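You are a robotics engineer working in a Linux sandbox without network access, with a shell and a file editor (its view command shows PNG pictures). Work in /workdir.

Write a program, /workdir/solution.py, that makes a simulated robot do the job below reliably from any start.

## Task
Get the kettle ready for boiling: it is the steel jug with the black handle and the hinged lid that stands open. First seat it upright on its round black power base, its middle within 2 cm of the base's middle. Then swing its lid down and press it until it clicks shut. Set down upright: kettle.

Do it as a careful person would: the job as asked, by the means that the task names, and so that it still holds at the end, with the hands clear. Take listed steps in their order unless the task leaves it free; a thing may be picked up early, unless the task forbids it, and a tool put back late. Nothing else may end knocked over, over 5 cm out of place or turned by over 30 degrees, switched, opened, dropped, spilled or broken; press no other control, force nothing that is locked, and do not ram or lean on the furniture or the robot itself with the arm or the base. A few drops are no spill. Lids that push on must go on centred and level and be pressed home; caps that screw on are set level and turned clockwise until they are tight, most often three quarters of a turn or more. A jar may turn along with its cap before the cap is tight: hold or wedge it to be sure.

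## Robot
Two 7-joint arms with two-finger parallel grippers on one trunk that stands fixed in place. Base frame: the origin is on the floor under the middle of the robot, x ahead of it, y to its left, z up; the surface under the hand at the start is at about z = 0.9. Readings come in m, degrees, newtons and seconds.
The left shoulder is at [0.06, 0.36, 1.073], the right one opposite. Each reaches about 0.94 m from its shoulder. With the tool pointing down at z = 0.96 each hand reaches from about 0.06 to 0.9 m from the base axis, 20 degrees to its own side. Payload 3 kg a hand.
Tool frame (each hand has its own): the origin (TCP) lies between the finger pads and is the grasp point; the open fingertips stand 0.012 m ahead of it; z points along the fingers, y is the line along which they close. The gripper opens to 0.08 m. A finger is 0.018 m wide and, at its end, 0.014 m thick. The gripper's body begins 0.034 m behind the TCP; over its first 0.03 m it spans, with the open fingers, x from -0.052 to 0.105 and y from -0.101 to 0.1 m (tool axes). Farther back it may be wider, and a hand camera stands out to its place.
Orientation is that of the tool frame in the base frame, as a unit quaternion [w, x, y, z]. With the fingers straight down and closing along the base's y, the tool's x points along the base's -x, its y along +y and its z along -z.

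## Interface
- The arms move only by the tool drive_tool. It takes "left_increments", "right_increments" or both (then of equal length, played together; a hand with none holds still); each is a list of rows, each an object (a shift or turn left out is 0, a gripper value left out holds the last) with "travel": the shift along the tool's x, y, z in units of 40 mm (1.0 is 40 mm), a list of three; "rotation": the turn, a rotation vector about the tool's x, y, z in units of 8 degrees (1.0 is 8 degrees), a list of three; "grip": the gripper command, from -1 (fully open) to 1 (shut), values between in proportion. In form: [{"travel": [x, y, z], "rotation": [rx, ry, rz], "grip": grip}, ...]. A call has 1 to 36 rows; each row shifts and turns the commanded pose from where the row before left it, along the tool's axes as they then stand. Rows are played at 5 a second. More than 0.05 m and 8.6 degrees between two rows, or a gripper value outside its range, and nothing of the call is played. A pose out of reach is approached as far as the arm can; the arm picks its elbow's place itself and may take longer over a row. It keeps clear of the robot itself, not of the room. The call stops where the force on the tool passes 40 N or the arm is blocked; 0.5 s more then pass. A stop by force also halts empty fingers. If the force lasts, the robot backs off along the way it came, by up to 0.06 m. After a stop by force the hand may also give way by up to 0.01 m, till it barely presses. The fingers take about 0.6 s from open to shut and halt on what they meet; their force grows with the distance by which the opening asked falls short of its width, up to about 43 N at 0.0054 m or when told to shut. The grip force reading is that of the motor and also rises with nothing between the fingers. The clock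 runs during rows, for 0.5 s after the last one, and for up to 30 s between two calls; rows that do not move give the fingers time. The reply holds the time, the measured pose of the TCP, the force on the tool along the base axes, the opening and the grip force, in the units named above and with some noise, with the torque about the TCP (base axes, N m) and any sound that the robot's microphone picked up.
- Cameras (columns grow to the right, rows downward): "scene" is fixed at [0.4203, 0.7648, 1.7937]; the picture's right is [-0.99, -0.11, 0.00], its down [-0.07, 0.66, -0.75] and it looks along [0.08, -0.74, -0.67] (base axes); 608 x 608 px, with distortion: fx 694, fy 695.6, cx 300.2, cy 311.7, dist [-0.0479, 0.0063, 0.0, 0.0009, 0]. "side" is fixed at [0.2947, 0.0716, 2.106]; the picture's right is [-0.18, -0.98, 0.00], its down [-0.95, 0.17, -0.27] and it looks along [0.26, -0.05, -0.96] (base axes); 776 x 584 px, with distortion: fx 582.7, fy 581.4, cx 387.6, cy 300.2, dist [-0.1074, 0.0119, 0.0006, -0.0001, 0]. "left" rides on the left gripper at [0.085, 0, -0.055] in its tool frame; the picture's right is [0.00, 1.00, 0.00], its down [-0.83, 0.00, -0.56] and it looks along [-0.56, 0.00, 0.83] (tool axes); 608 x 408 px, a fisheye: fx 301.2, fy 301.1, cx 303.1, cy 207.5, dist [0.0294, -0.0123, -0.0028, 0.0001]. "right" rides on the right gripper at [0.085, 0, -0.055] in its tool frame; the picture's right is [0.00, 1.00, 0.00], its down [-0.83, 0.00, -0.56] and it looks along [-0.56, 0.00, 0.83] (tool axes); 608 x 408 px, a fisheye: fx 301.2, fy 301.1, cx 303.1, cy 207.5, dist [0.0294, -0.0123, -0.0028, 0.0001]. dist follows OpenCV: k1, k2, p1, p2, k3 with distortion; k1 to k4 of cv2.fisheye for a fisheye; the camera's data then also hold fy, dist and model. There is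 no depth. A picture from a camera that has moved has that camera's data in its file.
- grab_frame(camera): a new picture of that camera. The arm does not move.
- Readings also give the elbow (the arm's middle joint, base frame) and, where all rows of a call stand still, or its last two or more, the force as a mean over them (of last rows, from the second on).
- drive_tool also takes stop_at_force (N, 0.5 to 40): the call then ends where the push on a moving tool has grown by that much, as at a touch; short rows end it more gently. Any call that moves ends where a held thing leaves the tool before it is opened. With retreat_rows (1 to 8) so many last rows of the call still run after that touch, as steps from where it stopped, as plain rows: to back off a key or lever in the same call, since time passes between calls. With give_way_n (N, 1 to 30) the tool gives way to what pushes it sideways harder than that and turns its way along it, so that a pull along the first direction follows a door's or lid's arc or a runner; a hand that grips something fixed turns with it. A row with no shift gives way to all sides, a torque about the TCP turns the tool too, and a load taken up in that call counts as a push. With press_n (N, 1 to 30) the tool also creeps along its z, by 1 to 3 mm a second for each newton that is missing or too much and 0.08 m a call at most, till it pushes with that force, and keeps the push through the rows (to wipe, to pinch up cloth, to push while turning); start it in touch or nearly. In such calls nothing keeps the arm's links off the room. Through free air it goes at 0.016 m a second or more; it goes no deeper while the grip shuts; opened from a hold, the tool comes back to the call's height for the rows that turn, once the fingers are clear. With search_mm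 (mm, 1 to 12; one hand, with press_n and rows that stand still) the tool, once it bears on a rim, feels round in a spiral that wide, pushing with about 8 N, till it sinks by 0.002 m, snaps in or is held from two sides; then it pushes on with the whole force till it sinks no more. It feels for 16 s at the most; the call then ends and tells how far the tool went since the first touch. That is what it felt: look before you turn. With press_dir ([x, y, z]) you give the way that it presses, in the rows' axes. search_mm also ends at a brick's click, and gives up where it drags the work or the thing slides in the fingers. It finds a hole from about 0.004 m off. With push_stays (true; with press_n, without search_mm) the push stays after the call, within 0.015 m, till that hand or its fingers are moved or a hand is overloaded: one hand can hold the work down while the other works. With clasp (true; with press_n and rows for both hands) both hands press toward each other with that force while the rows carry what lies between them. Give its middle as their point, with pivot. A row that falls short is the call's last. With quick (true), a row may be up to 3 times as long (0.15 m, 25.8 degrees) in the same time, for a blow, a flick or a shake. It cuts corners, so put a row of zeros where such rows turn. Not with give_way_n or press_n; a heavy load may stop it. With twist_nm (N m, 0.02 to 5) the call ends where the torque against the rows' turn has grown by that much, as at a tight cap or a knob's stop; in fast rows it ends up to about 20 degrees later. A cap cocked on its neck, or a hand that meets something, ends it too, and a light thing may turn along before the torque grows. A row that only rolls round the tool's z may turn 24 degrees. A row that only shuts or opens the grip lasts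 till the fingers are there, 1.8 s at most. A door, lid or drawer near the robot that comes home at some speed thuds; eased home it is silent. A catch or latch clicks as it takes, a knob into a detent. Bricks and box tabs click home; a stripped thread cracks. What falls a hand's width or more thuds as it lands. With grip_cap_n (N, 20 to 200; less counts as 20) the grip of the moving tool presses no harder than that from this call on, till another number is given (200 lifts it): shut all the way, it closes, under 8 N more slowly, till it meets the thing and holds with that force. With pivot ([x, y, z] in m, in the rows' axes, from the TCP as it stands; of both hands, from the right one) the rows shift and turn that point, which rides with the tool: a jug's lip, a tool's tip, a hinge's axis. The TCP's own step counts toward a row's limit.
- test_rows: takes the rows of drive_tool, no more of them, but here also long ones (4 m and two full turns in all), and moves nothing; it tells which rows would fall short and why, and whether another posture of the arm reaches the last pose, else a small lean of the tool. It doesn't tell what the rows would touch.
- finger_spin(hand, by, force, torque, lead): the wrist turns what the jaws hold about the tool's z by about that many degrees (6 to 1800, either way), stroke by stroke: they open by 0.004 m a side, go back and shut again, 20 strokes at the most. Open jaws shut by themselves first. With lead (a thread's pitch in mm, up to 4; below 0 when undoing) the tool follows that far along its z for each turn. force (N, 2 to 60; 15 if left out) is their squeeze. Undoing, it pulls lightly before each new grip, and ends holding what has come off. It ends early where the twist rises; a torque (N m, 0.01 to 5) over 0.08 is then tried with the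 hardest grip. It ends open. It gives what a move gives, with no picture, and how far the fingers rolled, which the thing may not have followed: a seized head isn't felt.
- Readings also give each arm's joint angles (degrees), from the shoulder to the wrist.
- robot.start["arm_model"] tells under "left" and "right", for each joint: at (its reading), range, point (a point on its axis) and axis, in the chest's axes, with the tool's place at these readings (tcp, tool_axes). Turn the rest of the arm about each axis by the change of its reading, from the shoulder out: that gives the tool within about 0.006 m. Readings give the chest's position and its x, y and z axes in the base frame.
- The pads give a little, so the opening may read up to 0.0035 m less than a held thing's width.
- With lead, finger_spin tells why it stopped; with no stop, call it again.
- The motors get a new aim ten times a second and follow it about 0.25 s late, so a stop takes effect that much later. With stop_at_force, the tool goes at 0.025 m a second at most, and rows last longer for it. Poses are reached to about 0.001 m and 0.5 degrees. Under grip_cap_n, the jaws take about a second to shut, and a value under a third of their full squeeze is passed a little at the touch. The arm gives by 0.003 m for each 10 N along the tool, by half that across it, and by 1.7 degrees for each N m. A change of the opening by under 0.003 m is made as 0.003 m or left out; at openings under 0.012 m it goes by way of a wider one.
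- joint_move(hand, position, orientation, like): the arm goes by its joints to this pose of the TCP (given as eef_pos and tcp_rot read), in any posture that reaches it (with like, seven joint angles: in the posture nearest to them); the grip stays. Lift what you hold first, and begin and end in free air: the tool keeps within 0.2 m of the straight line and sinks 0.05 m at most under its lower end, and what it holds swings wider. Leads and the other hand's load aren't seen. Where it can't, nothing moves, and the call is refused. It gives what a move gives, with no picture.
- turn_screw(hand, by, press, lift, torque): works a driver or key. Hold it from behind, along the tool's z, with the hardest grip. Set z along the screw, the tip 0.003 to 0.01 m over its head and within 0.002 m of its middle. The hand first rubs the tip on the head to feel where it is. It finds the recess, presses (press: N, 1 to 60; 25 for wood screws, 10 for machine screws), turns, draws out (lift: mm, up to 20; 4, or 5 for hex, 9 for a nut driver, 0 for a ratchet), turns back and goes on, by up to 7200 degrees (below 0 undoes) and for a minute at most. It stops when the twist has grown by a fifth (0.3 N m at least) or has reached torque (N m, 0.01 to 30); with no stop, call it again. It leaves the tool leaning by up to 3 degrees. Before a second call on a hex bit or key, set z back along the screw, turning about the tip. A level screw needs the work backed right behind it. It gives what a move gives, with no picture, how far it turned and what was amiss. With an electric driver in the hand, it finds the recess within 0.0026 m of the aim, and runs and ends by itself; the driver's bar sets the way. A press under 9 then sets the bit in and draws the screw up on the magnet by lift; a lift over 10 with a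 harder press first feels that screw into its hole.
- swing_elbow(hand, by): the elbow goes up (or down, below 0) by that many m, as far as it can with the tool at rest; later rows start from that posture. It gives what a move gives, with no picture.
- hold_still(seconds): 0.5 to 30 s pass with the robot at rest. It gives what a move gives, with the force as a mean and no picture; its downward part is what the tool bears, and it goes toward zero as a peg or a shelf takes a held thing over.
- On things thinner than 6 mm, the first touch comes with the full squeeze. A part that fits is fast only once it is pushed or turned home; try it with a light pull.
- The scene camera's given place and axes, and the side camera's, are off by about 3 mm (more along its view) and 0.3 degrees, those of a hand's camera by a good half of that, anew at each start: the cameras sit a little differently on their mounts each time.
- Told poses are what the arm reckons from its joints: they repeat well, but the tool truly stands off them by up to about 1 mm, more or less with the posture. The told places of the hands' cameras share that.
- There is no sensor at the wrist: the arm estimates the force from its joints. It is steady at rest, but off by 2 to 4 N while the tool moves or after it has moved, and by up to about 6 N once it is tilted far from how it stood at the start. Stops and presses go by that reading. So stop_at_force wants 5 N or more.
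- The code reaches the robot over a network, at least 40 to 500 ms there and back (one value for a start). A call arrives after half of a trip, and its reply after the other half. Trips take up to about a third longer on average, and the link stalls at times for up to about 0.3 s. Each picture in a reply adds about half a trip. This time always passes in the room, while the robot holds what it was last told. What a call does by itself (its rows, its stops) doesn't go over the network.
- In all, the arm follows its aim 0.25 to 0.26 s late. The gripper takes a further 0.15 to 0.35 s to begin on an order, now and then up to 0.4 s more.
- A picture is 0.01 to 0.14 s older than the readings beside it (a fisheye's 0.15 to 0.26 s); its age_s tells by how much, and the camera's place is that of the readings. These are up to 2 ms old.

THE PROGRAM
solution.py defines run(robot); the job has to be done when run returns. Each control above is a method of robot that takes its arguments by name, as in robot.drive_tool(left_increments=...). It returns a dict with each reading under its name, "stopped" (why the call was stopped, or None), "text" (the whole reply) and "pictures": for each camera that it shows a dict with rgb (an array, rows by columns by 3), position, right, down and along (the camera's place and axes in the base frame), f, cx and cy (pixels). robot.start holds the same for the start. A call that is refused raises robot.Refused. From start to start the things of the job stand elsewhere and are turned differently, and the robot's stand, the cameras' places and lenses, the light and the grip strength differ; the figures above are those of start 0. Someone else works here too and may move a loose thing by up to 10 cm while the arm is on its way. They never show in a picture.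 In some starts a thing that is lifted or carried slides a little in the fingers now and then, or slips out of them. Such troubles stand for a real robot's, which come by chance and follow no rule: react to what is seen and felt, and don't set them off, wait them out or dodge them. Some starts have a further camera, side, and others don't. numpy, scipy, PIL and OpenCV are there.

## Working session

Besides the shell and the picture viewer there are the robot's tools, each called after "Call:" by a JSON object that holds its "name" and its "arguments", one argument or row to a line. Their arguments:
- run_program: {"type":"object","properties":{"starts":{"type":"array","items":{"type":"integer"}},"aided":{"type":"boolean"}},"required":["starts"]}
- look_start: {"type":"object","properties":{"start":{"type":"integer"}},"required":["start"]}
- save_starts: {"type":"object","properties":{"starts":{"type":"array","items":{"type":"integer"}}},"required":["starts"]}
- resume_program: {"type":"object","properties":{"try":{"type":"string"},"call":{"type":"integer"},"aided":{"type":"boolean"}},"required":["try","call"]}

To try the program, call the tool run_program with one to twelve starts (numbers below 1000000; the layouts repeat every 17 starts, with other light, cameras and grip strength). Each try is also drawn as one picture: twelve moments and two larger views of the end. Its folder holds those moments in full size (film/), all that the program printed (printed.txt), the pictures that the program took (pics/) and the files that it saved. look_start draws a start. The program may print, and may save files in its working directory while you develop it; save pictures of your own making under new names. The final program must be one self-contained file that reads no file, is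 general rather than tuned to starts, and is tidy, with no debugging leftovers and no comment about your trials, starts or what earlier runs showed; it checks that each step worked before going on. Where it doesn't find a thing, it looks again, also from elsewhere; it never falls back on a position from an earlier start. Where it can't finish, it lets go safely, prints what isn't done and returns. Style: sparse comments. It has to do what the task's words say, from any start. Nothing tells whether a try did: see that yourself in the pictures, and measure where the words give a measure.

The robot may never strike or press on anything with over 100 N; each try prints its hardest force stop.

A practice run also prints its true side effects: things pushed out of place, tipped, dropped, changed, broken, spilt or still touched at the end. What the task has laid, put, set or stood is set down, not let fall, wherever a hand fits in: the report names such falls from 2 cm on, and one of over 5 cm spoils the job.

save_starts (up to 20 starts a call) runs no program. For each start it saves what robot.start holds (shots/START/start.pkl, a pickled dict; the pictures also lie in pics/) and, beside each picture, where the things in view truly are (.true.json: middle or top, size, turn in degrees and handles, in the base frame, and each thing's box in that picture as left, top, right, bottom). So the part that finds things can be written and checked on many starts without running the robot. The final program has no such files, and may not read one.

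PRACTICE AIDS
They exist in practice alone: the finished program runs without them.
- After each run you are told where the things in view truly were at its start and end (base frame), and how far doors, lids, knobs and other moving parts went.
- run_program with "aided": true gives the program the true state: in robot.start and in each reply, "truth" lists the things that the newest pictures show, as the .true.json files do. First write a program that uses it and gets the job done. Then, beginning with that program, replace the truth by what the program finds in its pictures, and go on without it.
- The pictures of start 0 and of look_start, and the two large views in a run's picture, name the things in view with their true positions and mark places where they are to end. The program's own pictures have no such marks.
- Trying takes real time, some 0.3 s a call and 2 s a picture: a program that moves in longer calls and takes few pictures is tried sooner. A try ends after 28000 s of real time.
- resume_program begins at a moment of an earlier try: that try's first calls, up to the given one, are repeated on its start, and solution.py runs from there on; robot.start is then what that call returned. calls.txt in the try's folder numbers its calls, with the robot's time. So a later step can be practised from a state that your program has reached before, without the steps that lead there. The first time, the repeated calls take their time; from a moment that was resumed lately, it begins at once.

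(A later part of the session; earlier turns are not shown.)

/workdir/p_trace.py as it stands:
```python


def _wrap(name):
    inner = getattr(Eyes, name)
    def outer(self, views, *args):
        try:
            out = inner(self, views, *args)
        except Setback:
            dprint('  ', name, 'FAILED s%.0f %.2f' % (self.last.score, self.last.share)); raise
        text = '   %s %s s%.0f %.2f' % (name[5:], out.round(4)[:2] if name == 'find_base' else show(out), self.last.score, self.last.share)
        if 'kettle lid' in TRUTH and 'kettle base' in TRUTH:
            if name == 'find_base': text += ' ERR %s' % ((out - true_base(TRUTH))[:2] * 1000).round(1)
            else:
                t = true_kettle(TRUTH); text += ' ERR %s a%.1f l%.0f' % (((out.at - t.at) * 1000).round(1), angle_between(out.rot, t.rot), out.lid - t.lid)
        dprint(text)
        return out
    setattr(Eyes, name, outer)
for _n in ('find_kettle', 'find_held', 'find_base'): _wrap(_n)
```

View /tmp/c.png

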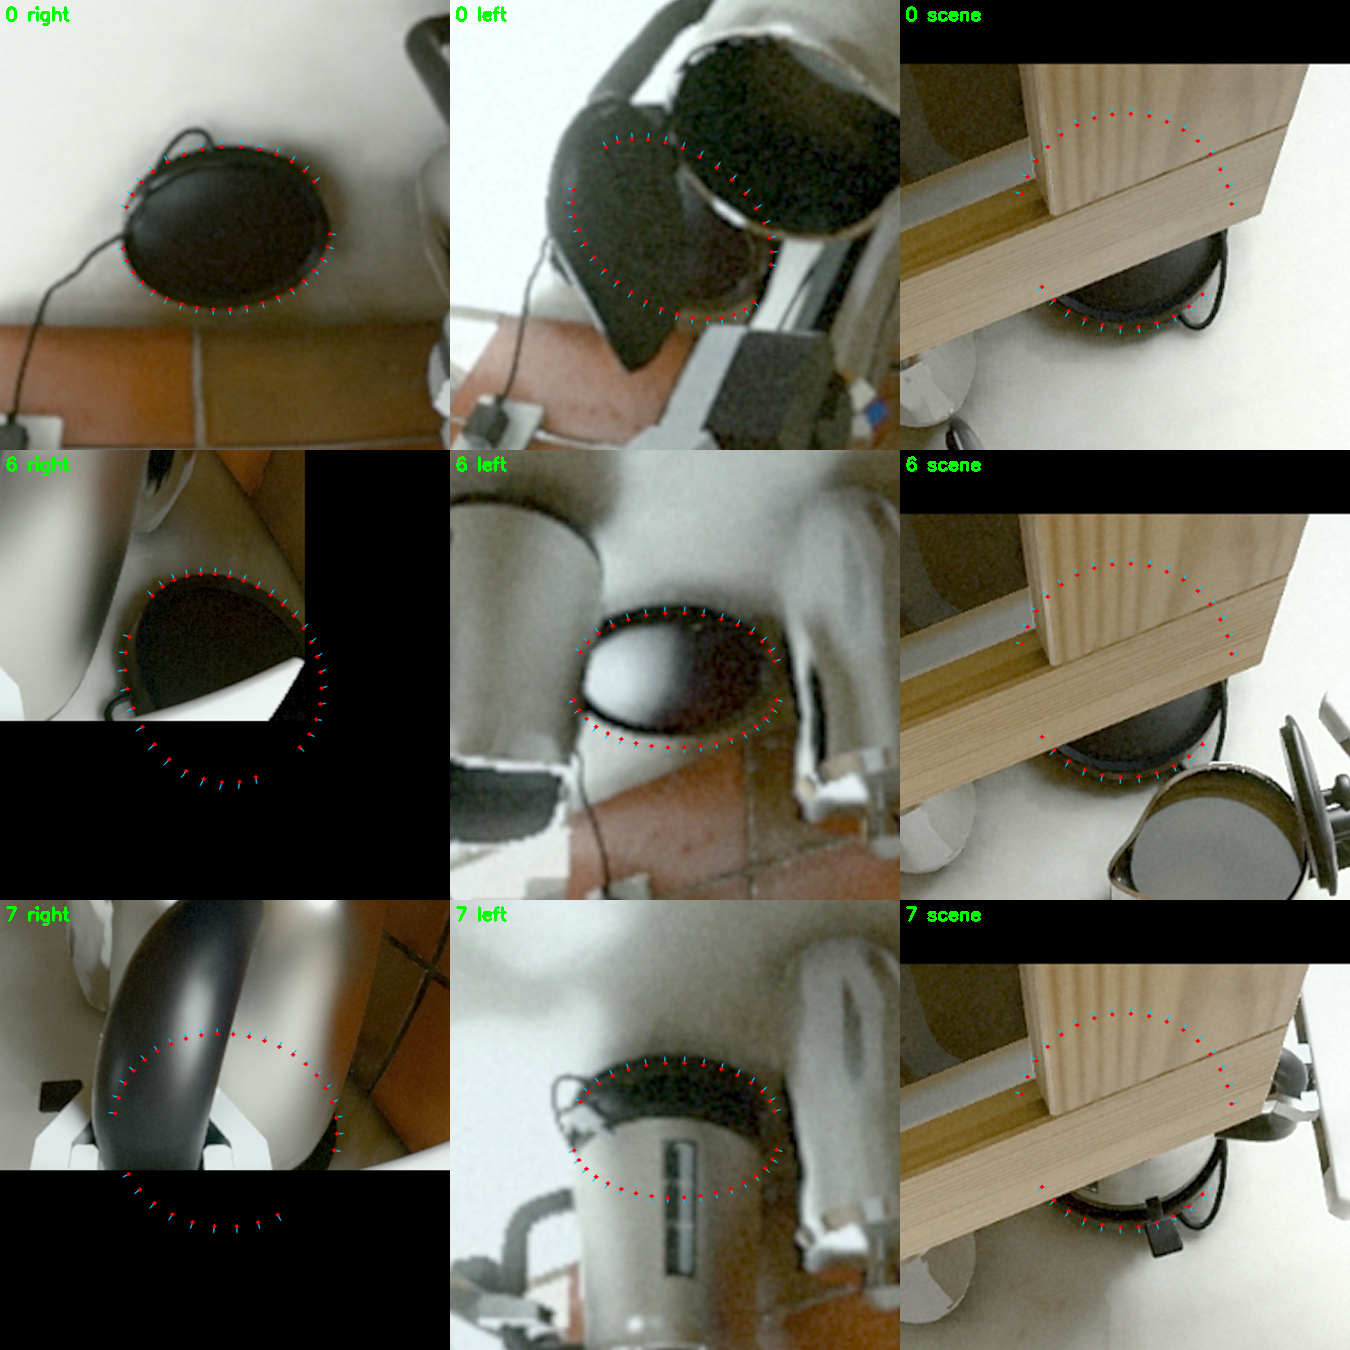

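```bash
cd /workdir && cat build.sh && wc -l p_*.py && cat p_motion.py
```

```text
#!/bin/bash
cd /workdir
if [ $1 = vision ]; then cat p_motion.py p_debug.py p_vision.py p_trace.py p_job.py > solution.py; else cat p_motion.py p_debug.py p_truth.py p_job.py > solution.py; fi
python -c "import ast;ast.parse(open('solution.py').read())"
   46 p_debug.py
  300 p_job.py
  195 p_motion.py
   20 p_trace.py
   22 p_truth.py
  328 p_vision.py
  911 total
import cv2
import numpy as np
from scipy.spatial.transform import Rotation

UP = np.array([0.0, 0.0, 1.0])
COUNTER = 0.9


class Setback(Exception):
    """A step did not work; it may be tried again."""


def norm(v):
    return np.linalg.norm(v, axis=-1)


def unit(v):
    return v / (norm(v)[..., None] + 1e-12)


def heading(deg):
    a = np.radians(deg)
    return np.stack([np.cos(a), np.sin(a), np.zeros_like(a)], -1)


def azimuth(v):
    return np.degrees(np.arctan2(v[1], v[0]))


def wrap(deg):
    return (deg + 180) % 360 - 180


def turn(axis, deg):
    return Rotation.from_rotvec(np.asarray(axis, float) * np.radians(deg)).as_matrix()


def angle_between(a, b):
    return np.degrees(Rotation.from_matrix(a.T @ b).magnitude())


def pointing(az, pitch, roll=0):
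    """Tool axes for fingers that point along az, pitched down; unrolled, the camera is underneath."""
    level = np.column_stack([-UP, heading(az + 90), heading(az)])
    return turn(heading(az + 90), pitch) @ level @ turn(UP, roll)


def back(pose, by):
    return pose[0] - by * pose[1][:, 2], pose[1]


def level(at, height=0.0):
    return np.array([at[0], at[1], COUNTER + height])


class Arm:
    def __init__(self, start, hand):
        model = start["arm_model"][hand]
        chest, origin = np.array(start["chest axes"]).T, np.array(start["chest position"])
        self.zero = np.array(model["at"])
        self.low, self.high = np.array(model["range"]).T
        self.points = np.array(model["point"]) @ chest.T + origin
        self.axes = unit(np.array(model["axis"]) @ chest.T)
        self.tcp = chest @ np.array(model["tcp"]) + origin
        self.tool = Rotation.from_matrix(chest @ np.array(model["tool_axes"]).T).as_matrix()
        self.shoulder = self.points[0]

    def forward(self, q):
        rot, shift = np.tile(np.eye(3), (len(q), 1, 1)), np.zeros((len(q), 3))
        points, axes = np.empty((len(q), 7, 3)), np.empty((len(q), 7, 3))
        for i in range(7):
            points[:, i], axes[:, i] = rot @ self.points[i] + shift, rot @ self.axes[i]
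            rot = rot @ turn(self.axes[i], (q[:, i] - self.zero[i])[:, None])
            shift = points[:, i] - rot @ self.points[i]
        return rot @ self.tcp + shift, rot @ self.tool, points, axes

    def solve(self, poses, posture):
        """Joint angles for each pose near a posture (joints 3 to 7), and the degrees left to the nearest limit."""
        goal, goal_rot = np.array([p for p, _ in poses]), np.array([r for _, r in poses])
        q = np.array([[self.bearing(p) - posture[0], 0, *posture] for p in goal])
        free = [0, 1, 3, 4, 5, 6]
        for _ in range(50):
            tcp, rot, points, axes = self.forward(q)
            error = np.hstack([goal - tcp, 0.3 * Rotation.from_matrix(goal_rot @ rot.transpose(0, 2, 1)).as_rotvec()])
            if np.abs(error).max() < 1e-4:
                break
            jac = np.concatenate([np.cross(axes, tcp[:, None] - points), 0.3 * axes], 2)[:, free]
            step = np.degrees(np.linalg.solve(jac @ jac.transpose(0, 2, 1) + 1e-4 * np.eye(6), jac @ error[..., None]))
            q[:, free] += step[..., 0] * np.minimum(1, 15 / (np.abs(step).max(1) + 1e-9))
        margin = np.minimum(q - self.low, self.high - q).min(1)
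        # A straight wrist or elbow is as bad as a limit.
        margin = np.minimum(margin, np.minimum(q[:, 5], q[:, 3] - 28))
        return q, np.where(np.abs(error).max(1) < 1e-3, margin, -90.0)

    def bearing(self, point):
        return azimuth(point - self.shoulder)


class Body:
    def __init__(self, robot):
        self.robot = robot
        self.state = robot.start
        self.heard = ""
        self.arms = {hand: Arm(robot.start, hand) for hand in ("left", "right")}

    def call(self, control, **args):
        try:
            self.state = getattr(self.robot, control)(**args)
        except self.robot.Refused as why:
            raise Setback(f"{control} was refused: {why}")
        self.heard += self.state["text"]
        debug_call(self, control, args)
        return self.state["stopped"]

    def pose(self, hand="right"):
        w, x, y, z = self.state[hand + "_tcp_rot"]
        return np.array(self.state[hand + "_eef_pos"]), Rotation.from_quat([x, y, z, w]).as_matrix()

    def width(self):
        return self.state["right_grip_width"]

    def rows(self, hand, poses, step, spin):
        at, rot = self.pose(hand)
        rows = []
        for goal, goal_rot in poses:
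            swing = Rotation.from_matrix(rot.T @ goal_rot).as_rotvec(degrees=True)
            n = max(1, int(np.ceil(max(norm(goal - at) / step, norm(swing) / spin))))
            for _ in range(n):
                rows.append({"travel": (rot.T @ (goal - at) / n / 0.04).tolist(), "rotation": (swing / n / 8).tolist()})
                rot = rot @ turn(swing / n, 1)
            at = goal
        return rows

    def drive(self, *poses, hand="right", step=0.03, spin=7.0, **options):
        """Drives through the poses; returns why it was stopped, or None."""
        rows = self.rows(hand, poses, step, spin)
        for i in range(0, len(rows), 36):
            stopped = self.call("drive_tool", **{hand + "_increments": rows[i:i + 36]}, **options)
            if stopped:
                break
        debug_move(self, hand, poses[-1])
        return stopped

    def go(self, *poses, hand="right", **options):
        stopped = self.drive(*poses, hand=hand, **options)
        if not stopped and norm(self.pose(hand)[0] - poses[-1][0]) > 0.005:
            stopped = self.drive(poses[-1], hand=hand, **options)
        at, rot = self.pose(hand)
        if stopped or norm(at - poses[-1][0]) > 0.012 or angle_between(rot, poses[-1][1]) > 6:
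            raise Setback(f"the {hand} hand did not arrive ({stopped or 'out of reach'})")

    def swing(self, pose, posture):
        like = self.arms["right"].solve([pose], posture)[0][0]
        x, y, z, w = Rotation.from_matrix(pose[1]).as_quat()
        stopped = self.call("joint_move", hand="right", position=pose[0].tolist(), orientation=[w, x, y, z], like=like.tolist())
        debug_move(self, "right", pose)
        if stopped:
            raise Setback(f"the arm did not change its posture ({stopped})")

    def grip(self, *widths):
        self.call("drive_tool", right_increments=[{"grip": 1 - width / 0.04} for width in widths + widths[-1:]])
        return self.width()

    def force(self):
        self.call("hold_still", seconds=0.5)
        return np.array(self.state["right_wrist_force"])

    def picture(self, camera):
        return debug_pic(self, self.robot.grab_frame(camera=camera), camera)


# The kettle's frame: origin in the middle of its foot, x toward the handle.
HINGE = np.array([0.062, 0.0, 0.199])
LID_OPEN = 82.0
KNOB = np.array([-0.075, 0.0, 0.028])
SEAT = 0.0155


class Kettle:
    def __init__(self, at, rot, lid=LID_OPEN):
        self.at, self.rot, self.lid = np.array(at, float), rot, lid
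        self.yaw = azimuth(rot[:, 0])
        self.tilt = np.degrees(np.arccos(min(1.0, rot[2, 2])))

    def point(self, local):
        return self.at + np.asarray(local) @ self.rot.T

    def lid_frame(self, angle):
        return self.point(HINGE), self.rot @ turn([0, 1, 0], angle)


def standing(at, yaw, lid=LID_OPEN):
    return Kettle(at, turn(UP, yaw), lid)
```

```bash
cd /workdir && cat p_vision.py
```

```text
def dot(a, b):
    return np.einsum("...i,...i", a, b)


class View:
    def __init__(self, picture):
        self.picture = picture
        self.position = np.array(picture["position"], float)
        self.axes = np.column_stack([picture[axis] for axis in ("right", "down", "along")])
        self.fisheye = picture.get("model") == "fisheye"
        self.image = cv2.GaussianBlur(np.asarray(picture["rgb"], np.float32), (0, 0), 0.7) + 10
        self.shade = np.log(self.image).mean(2)
        self.looseness = 1.0 if self.fisheye else 1.7

    def doubt(self, point):
        """How far the camera's told pose may put this point off, along the picture's axes."""
        across = np.hypot(0.001, 0.002 * norm(point - self.position))
        return np.array([across, across, 0.0025]) * self.looseness

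    def project(self, points):
        x, y, z = np.moveaxis(((points - self.position) @ self.axes).astype(np.float32), -1, 0)
        k = np.float32(self.picture.get("dist", np.zeros(5)))
        r = np.sqrt(x * x + y * y) + 1e-9
        angle = np.arctan2(r, z)
        if self.fisheye:
            scale = angle * (1 + angle ** 2 * np.polyval(k[3::-1], angle ** 2)) / r
            u, v = x * scale, y * scale
        else:
            x, y = x / np.maximum(z, 0.01), y / np.maximum(z, 0.01)
            r2 = x * x + y * y
            scale = 1 + r2 * np.polyval(k[[4, 1, 0]], r2) + 2 * (k[2] * y + k[3] * x)
            u, v = x * scale + k[3] * r2, y * scale + k[2] * r2
        f = self.picture["f"]
        u, v = np.float32(self.picture["cx"] + f * u), np.float32(self.picture["cy"] + self.picture.get("fy", f) * v)
        rows, columns = self.shade.shape
        # The gripper fills the foot of a hand camera's picture.
        inside = (u > 2) & (u < columns - 3) & (v > 2) & (v < (0.92 if self.fisheye else 0.99) * rows)
        return u, v, inside & (angle < (1.08 if self.fisheye else 0.9))

    def sample(self, image, points):
        u, v, inside = self.project(points)
        return cv2.remap(image, u, v, cv2.INTER_LINEAR, borderMode=cv2.BORDER_REPLICATE), inside

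    def edges_near(self, points, normals, dark, reach, shows):
        """How far along each normal the best edge lies, how clear it is (0 to 1), and a pixel's size there."""
        if not shows.any():
            return np.zeros((3, 0))
        points, normals, dark = points[shows], normals[shows], dark[shows]
        pixel = norm(points - self.position) / self.picture["f"]
        reach = np.maximum(reach, 3 * pixel)
        steps = np.linspace(-1, 1, 25)
        offsets, half = reach[:, None] * steps, np.maximum(pixel, reach / 12)[:, None]
        inner, outer = (self.sample(self.image, points[:, None] + (offsets + side * half)[..., None] * normals[:, None])[0]
                        for side in (-1, 1))
        rise, ratio = (np.where(dark[:, None], step.mean(-1), 0.58 * norm(step)) for step in (outer - inner, np.log(outer / inner)))
        clear = np.clip(1.25 * np.tanh(ratio / 0.3) - 0.25, 0, 1)
        peaks = (rise[:, 1:-1] >= rise[:, :-2]) & (rise[:, 1:-1] > rise[:, 2:])
        merit = peaks * (clear * (1 - 0.4 * steps ** 2))[:, 1:-1]
        row, best = np.arange(len(points)), merit.argmax(1) + 1
        a, b, c = rise[row, best - 1], rise[row, best], rise[row, best + 1]
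        offset = offsets[row, best] + reach / 12 * np.clip(0.5 * (a - c) / np.minimum(a - 2 * b + c, -1e-6), -0.5, 0.5)
        return offset, clear[row, best] * peaks[row, best - 1], pixel


# An outline has a row for each point of an edge: centre, tangent, face, radius, taper, dark inside, on the lid.
RADIUS, TAPER, DARK, ON_LID = 9, 10, 11, 12
HEIGHT, FOOT, NARROWING = 0.196, 0.0809, 0.113
LID_MIDDLE, LID_RADIUS, LID_FRONT = np.array([-0.0616, 0, -0.0006]), 0.0567, -0.102
HANDLE = np.array([(80, 0, 180), (100, 0, 181), (112, 0, 174), (120, 0, 165), (122.6, 0, 152), (125.4, 0, 70),
                   (122, 0, 57), (113, 0, 47), (90, 0, 40)]) / 1000


def edge(points, radius=0.0, taper=0.0, face=0.0, dark=True, on_lid=False):
    """One side of a line or tube through the points. With a face, it shows only where that is turned to the eye."""
    n = len(points)
    tangent = unit(np.gradient(points, axis=0, edge_order=2))
    rest = [np.broadcast_to(column, n)[:, None] for column in (radius, taper, dark, on_lid)]
    return np.hstack([points, tangent, np.broadcast_to(face, (n, 3)), *rest])


def ring(radius, z, span=175, n=36):
    return radius * heading(np.linspace(-span, span, n)) + z * UP


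def outward(points):
    return unit(points * [1, 1, 0])


def kettle_outline(lid, foot=True):
    way = np.r_[0, np.cumsum(norm(np.diff(HANDLE, axis=0)))]
    handle = np.column_stack([np.interp(np.linspace(0, way[-1], 24), way, column) for column in HANDLE.T])
    z = np.linspace(0.03, 0.185, 12)
    axis, wall = z[:, None] * UP, FOOT - NARROWING * z
    top, bottom = ring(0.0783, 0.0163)[::-1], ring(0.0787, 0.003)
    parts = [edge(handle, 0.011), edge(handle[::-1], 0.011), edge(top, face=outward(top)),
             edge(axis, wall, NARROWING, dark=False), edge(axis[::-1], wall[::-1], -NARROWING, dark=False)]
    if foot:
        parts.append(edge(bottom, face=outward(bottom)))
    if lid > 30:
        parts.append(edge(ring(0.056, 0.195, 130, 24), face=UP))
    swing = turn([0, 1, 0], lid)
    front = np.linspace([LID_FRONT, 0.028, LID_MIDDLE[2]], [LID_FRONT, -0.028, LID_MIDDLE[2]], 5)
    for border in (ring(LID_RADIUS, 0, 130, 28) + LID_MIDDLE, front):
        border = HINGE + border @ swing.T
        parts += [edge(border[::side], 0.002, face=side * swing[:, 2], on_lid=True) for side in (1, -1)]
    return np.vstack(parts)


def base_outline():
    top, bottom = ring(0.09, 0.021), ring(0.0895, 0.0015)
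    return np.vstack([edge(top, face=-outward(top)), edge(bottom, face=outward(bottom))])


def silhouette(outline, eye):
    """The outline's points as seen from the eye, their outward normals, and whether they show."""
    centre, tangent, face = outline[:, 0:3], outline[:, 3:6], outline[:, 6:9]
    radius, taper = outline[:, RADIUS], outline[:, TAPER]
    sight = eye - centre
    along = dot(sight, tangent)
    across = sight - along[..., None] * tangent
    distance = np.sqrt(dot(across, across)) + 1e-9
    across /= distance[..., None]
    cos = np.clip((radius - taper * along) / distance, -1, 1)
    out = cos[..., None] * across + np.sqrt(1 - cos ** 2)[..., None] * np.cross(tangent, across)
    facing = dot(sight, face) >= 0.1 * np.hypot(along, distance) * norm(face)
    shows = facing & (np.abs(cos) < 0.9) & (distance > 0.25 * np.abs(along))
    return centre + radius[:, None] * out, out + taper[:, None] * tangent, shows


def hidden(points, eye, kettle):
    """Whether the kettle's body or lid stands between the points and the eye."""
    points, sight = (points - kettle.at) @ kettle.rot, (eye - points) @ kettle.rot + 1e-9
    ends = -points[..., 2] / sight[..., 2], (HEIGHT - points[..., 2]) / sight[..., 2]
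    first, last = np.maximum(0, np.minimum(*ends)), np.maximum(*ends)
    way = np.clip(-dot(points[..., :2], sight[..., :2]) / dot(sight[..., :2], sight[..., :2]), first, last)
    nearest = points + way[..., None] * sight
    by_body = (last > first + 0.002) & (norm(nearest[..., :2]) < FOOT - NARROWING * nearest[..., 2] - 0.004)
    swing = turn([0, 1, 0], kettle.lid)
    points, sight = (points - HINGE) @ swing - LID_MIDDLE, sight @ swing
    way = -points[..., 2] / sight[..., 2]
    return by_body | ((way * norm(sight) > 0.01) & (norm(points + way[..., None] * sight) < LID_RADIUS))


def trace(view, outline, at, rot, screen=None):
    """The silhouette in the base frame, for one pose or many. A screen is a kettle that may stand in front of it."""
    points, normals, shows = silhouette(outline, (view.position - at)[..., None, :] @ rot)
    rot = np.swapaxes(rot, -1, -2)
    points, normals = at[..., None, :] + points @ rot, normals @ rot
    if screen:
        shows &= ~hidden(points - 0.006 * normals, view.position, screen)
    return points, normals, shows


def contrast(views, outline, at, rot, reach, screen):
    """For each pose, how much darker it is just inside the outline than just outside."""
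    total = np.zeros(len(at))
    for view in views:
        for i in range(0, len(at), 300):
            points, normals, shows = trace(view, outline, at[i:i + 300], rot[i:i + 300], screen)
            (inner, a), (outer, b) = (view.sample(view.shade, points + side * reach * normals) for side in (-1, 1))
            total[i:i + 300] += (np.tanh((outer - inner) / 0.4) * (shows & a & b)).sum(1)
    return total


def lattice(*axes):
    return np.stack(np.meshgrid(*axes, indexing="ij"), -1).reshape(-1, len(axes))


def search(views, outline, near, heights, yaws, screen=None):
    """Likely upright places and yaws of the outline, near a point or anywhere on the counter, from coarse to fine."""
    outline = outline[outline[:, DARK] > 0]
    pivot = outline[:, :3].mean(0) * [1, 1, 0]
    low, high = ([0.3, -0.65], [1.05, 0.7]) if near is None else (near[:2] - 0.2, near[:2] + 0.2)
    cell = np.array([0.02, 0.02, 0.01, 20])
    places = lattice(np.arange(low[0], high[0], 0.02), np.arange(low[1], high[1], 0.02), [np.mean(heights)], yaws)
    around = lattice(*[[-1, 0, 1] if many else [0] for many in (True, True, len(heights) > 1, len(yaws) > 1)])
    for reach, thinning, count in ((0.014, 3, 40), (0.009, 2, 12), (0.006, 1, 4)):
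        rot = turn(UP, places[:, 3:])
        at = places[:, :3] - rot @ pivot
        order, best = np.argsort(-contrast(views, outline[::thinning], at, rot, reach, screen)), []
        while len(order) and len(best) < count:
            best.append(order[0])
            order = order[(np.abs(places[order] - places[order[0]]) > [0.015, 0.015, 1, 15]).any(1)]
        found = list(zip(at[best], places[best, 3]))
        places = (places[best, None] + around * cell * [0.5, 0.5, 1, 0.5]).reshape(-1, 4)
        cell = cell / 2
    return found


# How far a fit may leave its first guess: shift (m), turn and lid (rad).
ON_COUNTER = [0.03, 0.03, 0.0015, 0.005, 0.005, 0.3, 0.15]
ANYHOW = [0.03, 0.03, 0.012, 0.08, 0.08, 0.3, 0.15]
UNMOVED = [0.005, 0.005, 0.004, 0.03, 0.03, 0.06, 0.1]
LYING = [0.03, 0.03, 0.004, 0.05, 0.05, 1e-4, 1e-4]
SLID = [0.03, 0.03, 0.001, 0.005, 0.005, 1e-4, 1e-4]


class Fit:
    """An outline pulled onto the pictures' edges; each camera may shift as far as its told pose is in doubt."""

    def __init__(self, views, start, outline_of, slack, screen=None):
        slack = np.concatenate([slack, *(view.doubt(start.at) for view in views)]) / 3
        change, pose = np.zeros(len(slack)), start
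        for reach in (0.014, 0.012, 0.009, 0.006, 0.004, 0.003):
            outline = outline_of(pose)
            rows = [self.measure(view, i, change, outline, pose, screen, reach) for i, view in enumerate(views)]
            jac, offset, clear, pixel, source = map(np.concatenate, zip(*rows))
            noise, miss = np.hypot(0.6 * pixel, 0.0007), offset
            for _ in range(5):
                weighted = jac.T * clear / noise ** 2 / (1 + (miss / np.maximum(1.5 * noise, reach / 2)) ** 2) ** 2
                step = np.linalg.solve(weighted @ jac + np.diag(slack ** -2), weighted @ offset - change / slack ** 2)
                miss = offset - jac @ step
            change += step
            lid = np.clip(start.lid + np.degrees(change[6]), 0, LID_OPEN)
            pose = Kettle(start.at + change[:3], turn(np.degrees(change[3:6]), 1) @ start.rot, lid)
        self.pose = pose
        self.shifts = change[7:].reshape(-1, 3)
        match = clear * (np.abs(miss) < np.maximum(0.0018, pixel))
        matched, shown = np.bincount(source, match, len(views)), np.bincount(source, minlength=len(views))
        on_lid = jac[:, 6] != 0
        lid_matched, lid_shown = np.bincount(source, match * on_lid, len(views)), np.bincount(source, on_lid, len(views))
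        # The points that lie on an edge, beyond those that would by chance.
        self.score = np.maximum(matched - 0.25 * shown, 0).sum()
        self.share = (matched / (shown + 4)).max()
        self.lid_share = (lid_matched / (lid_shown + 6)).max()

    def adopt(self, views):
        """Moves the cameras to where they agree on this pose, so that what is found next is placed relative to it."""
        for view, shift in zip(views, self.shifts):
            view.position = view.position - view.axes @ shift
            view.looseness *= 0.6
        return self.pose

    @staticmethod
    def measure(view, index, change, outline, pose, screen, reach):
        points, normals, shows = trace(view, outline, pose.at, pose.rot, screen)
        if not screen:
            shows &= ~hidden(points, view.position, pose)
        shift = slice(7 + 3 * index, 10 + 3 * index)
        shows &= view.project(points)[2]
        offset, clear, pixel = view.edges_near(points + view.axes @ change[shift], normals, outline[:, DARK] > 0, reach, shows)
        points, normals = points[shows], normals[shows]
        jac = np.zeros((len(points), len(change)))
        jac[:, :3], jac[:, 3:6], jac[:, shift] = normals, np.cross(points - pose.at, normals), normals @ view.axes
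        jac[:, 6] = outline[shows, ON_LID] * (np.cross(points - pose.point(HINGE), normals) @ pose.rot[:, 1])
        return jac, offset, clear, pixel, np.full(len(points), index)


def best(fits):
    return max(fits, key=lambda fit: fit.score)


def swivelled(kettle, about, yaw, pitch=0.0, lid=None):
    rot = kettle.rot @ turn(UP, yaw) @ turn([0, 1, 0], pitch)
    return Kettle(kettle.point(about) - rot @ about, rot, kettle.lid if lid is None else lid)


class Eyes:
    def __init__(self, body):
        self.body = body
        self.fixed = [camera for camera in ("scene", "side") if camera in body.robot.start["pictures"]]
        self.base_lies = standing(COUNTER * UP, 0)

    def look(self, *cameras):
        return [View(self.body.picture(camera)) for camera in cameras]

    def fit_kettle(self, views, start, slack=ANYHOW):
        # On the base, the foot's lower edge is sunk in the dish.
        return Fit(views, start, lambda pose: kettle_outline(pose.lid, not 0.01 < start.at[2] - COUNTER < 0.03), slack)

    def lid_up(self, views, kettle, expected):
        fit = self.fit_kettle(views, Kettle(kettle.at, kettle.rot, LID_OPEN - 3), UNMOVED)
        return fit.lid_share > (0.3 if expected else 0.45)

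    def kettle_guesses(self, views, guess):
        if guess:
            yield [guess]
        for near in [guess.at, None] if guess else [None]:
            for lid in (LID_OPEN, 0):
                places = search(views, kettle_outline(lid), near, [COUNTER, COUNTER + 0.02], np.arange(0, 360, 20))
                yield [standing(at, yaw, lid) for at, yaw in places]

    def find_kettle(self, views, guess):
        for starts in self.kettle_guesses(views, guess):
            kettle = best(self.fit_kettle(views, start) for start in starts).pose
            lid = max(kettle.lid, 75) if self.lid_up(views, kettle, kettle.lid > 40) else 0
            fit = self.last = best(self.fit_kettle(views, swivelled(kettle, np.zeros(3), yaw, lid=lid)) for yaw in (0, -5, 5, -10, 10))
            if fit.score > 35 and fit.share > 0.5:
                break
        else:
            raise Setback("the kettle is not in sight")
        kettle = fit.pose
        if abs(kettle.at[2] - COUNTER) < 0.006 and kettle.tilt < 2.5:
            fit = self.fit_kettle(views, standing(level(kettle.at), kettle.yaw, kettle.lid), ON_COUNTER)
        return fit.adopt(views)

    def find_held(self, views, guess):
        bar = np.array([0.123, 0, 0.147])
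        fit = best(self.fit_kettle(views, swivelled(guess, bar, yaw)) for yaw in (0, -6, 6, -12, 12, -19, 19, -26, 26))
        fit = self.last = best(self.fit_kettle(views, swivelled(fit.pose, bar, 0, pitch)) for pitch in (0, -4, 4))
        if fit.score < 20 or fit.share < 0.45 or norm(fit.pose.point(bar) - guess.point(bar)) > 0.03:
            raise Setback("the kettle is not in the hand as it should be")
        return fit.adopt(views)

    def find_base(self, views, guess, kettle):
        outline = base_outline()

        def fit_at(at, slack=SLID):
            start = Kettle([at[0], at[1], self.base_lies.at[2]], self.base_lies.rot)
            return Fit(views, start, lambda pose: outline, slack, kettle)

        for near in [None] if guess is None else [guess, None]:
            fit = self.last = best(fit_at(at) for at, _ in search(views, outline, near, [COUNTER], [0], kettle))
            if near is not None:
                stayed = fit_at(near)
                fit = self.last = stayed if stayed.score > fit.score - 3 else fit
            # Under the kettle, only a strip of its rim shows.
            covered = norm((fit.pose.at - kettle.at)[:2]) < 0.06 and kettle.at[2] > COUNTER + 0.007
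            if covered and fit.score > 3 and fit.share > 0.3:
                return level(fit.pose.point(SEAT * UP))
            if not covered and fit.score > 12 and fit.share > 0.4:
                # It may lie tilted on its cord, which can be told only while all of it shows.
                self.last = fit = fit_at(fit.pose.at, LYING)
                self.base_lies = fit.pose
                return level(fit.pose.point(SEAT * UP))
        raise Setback("the base is not in sight")
```

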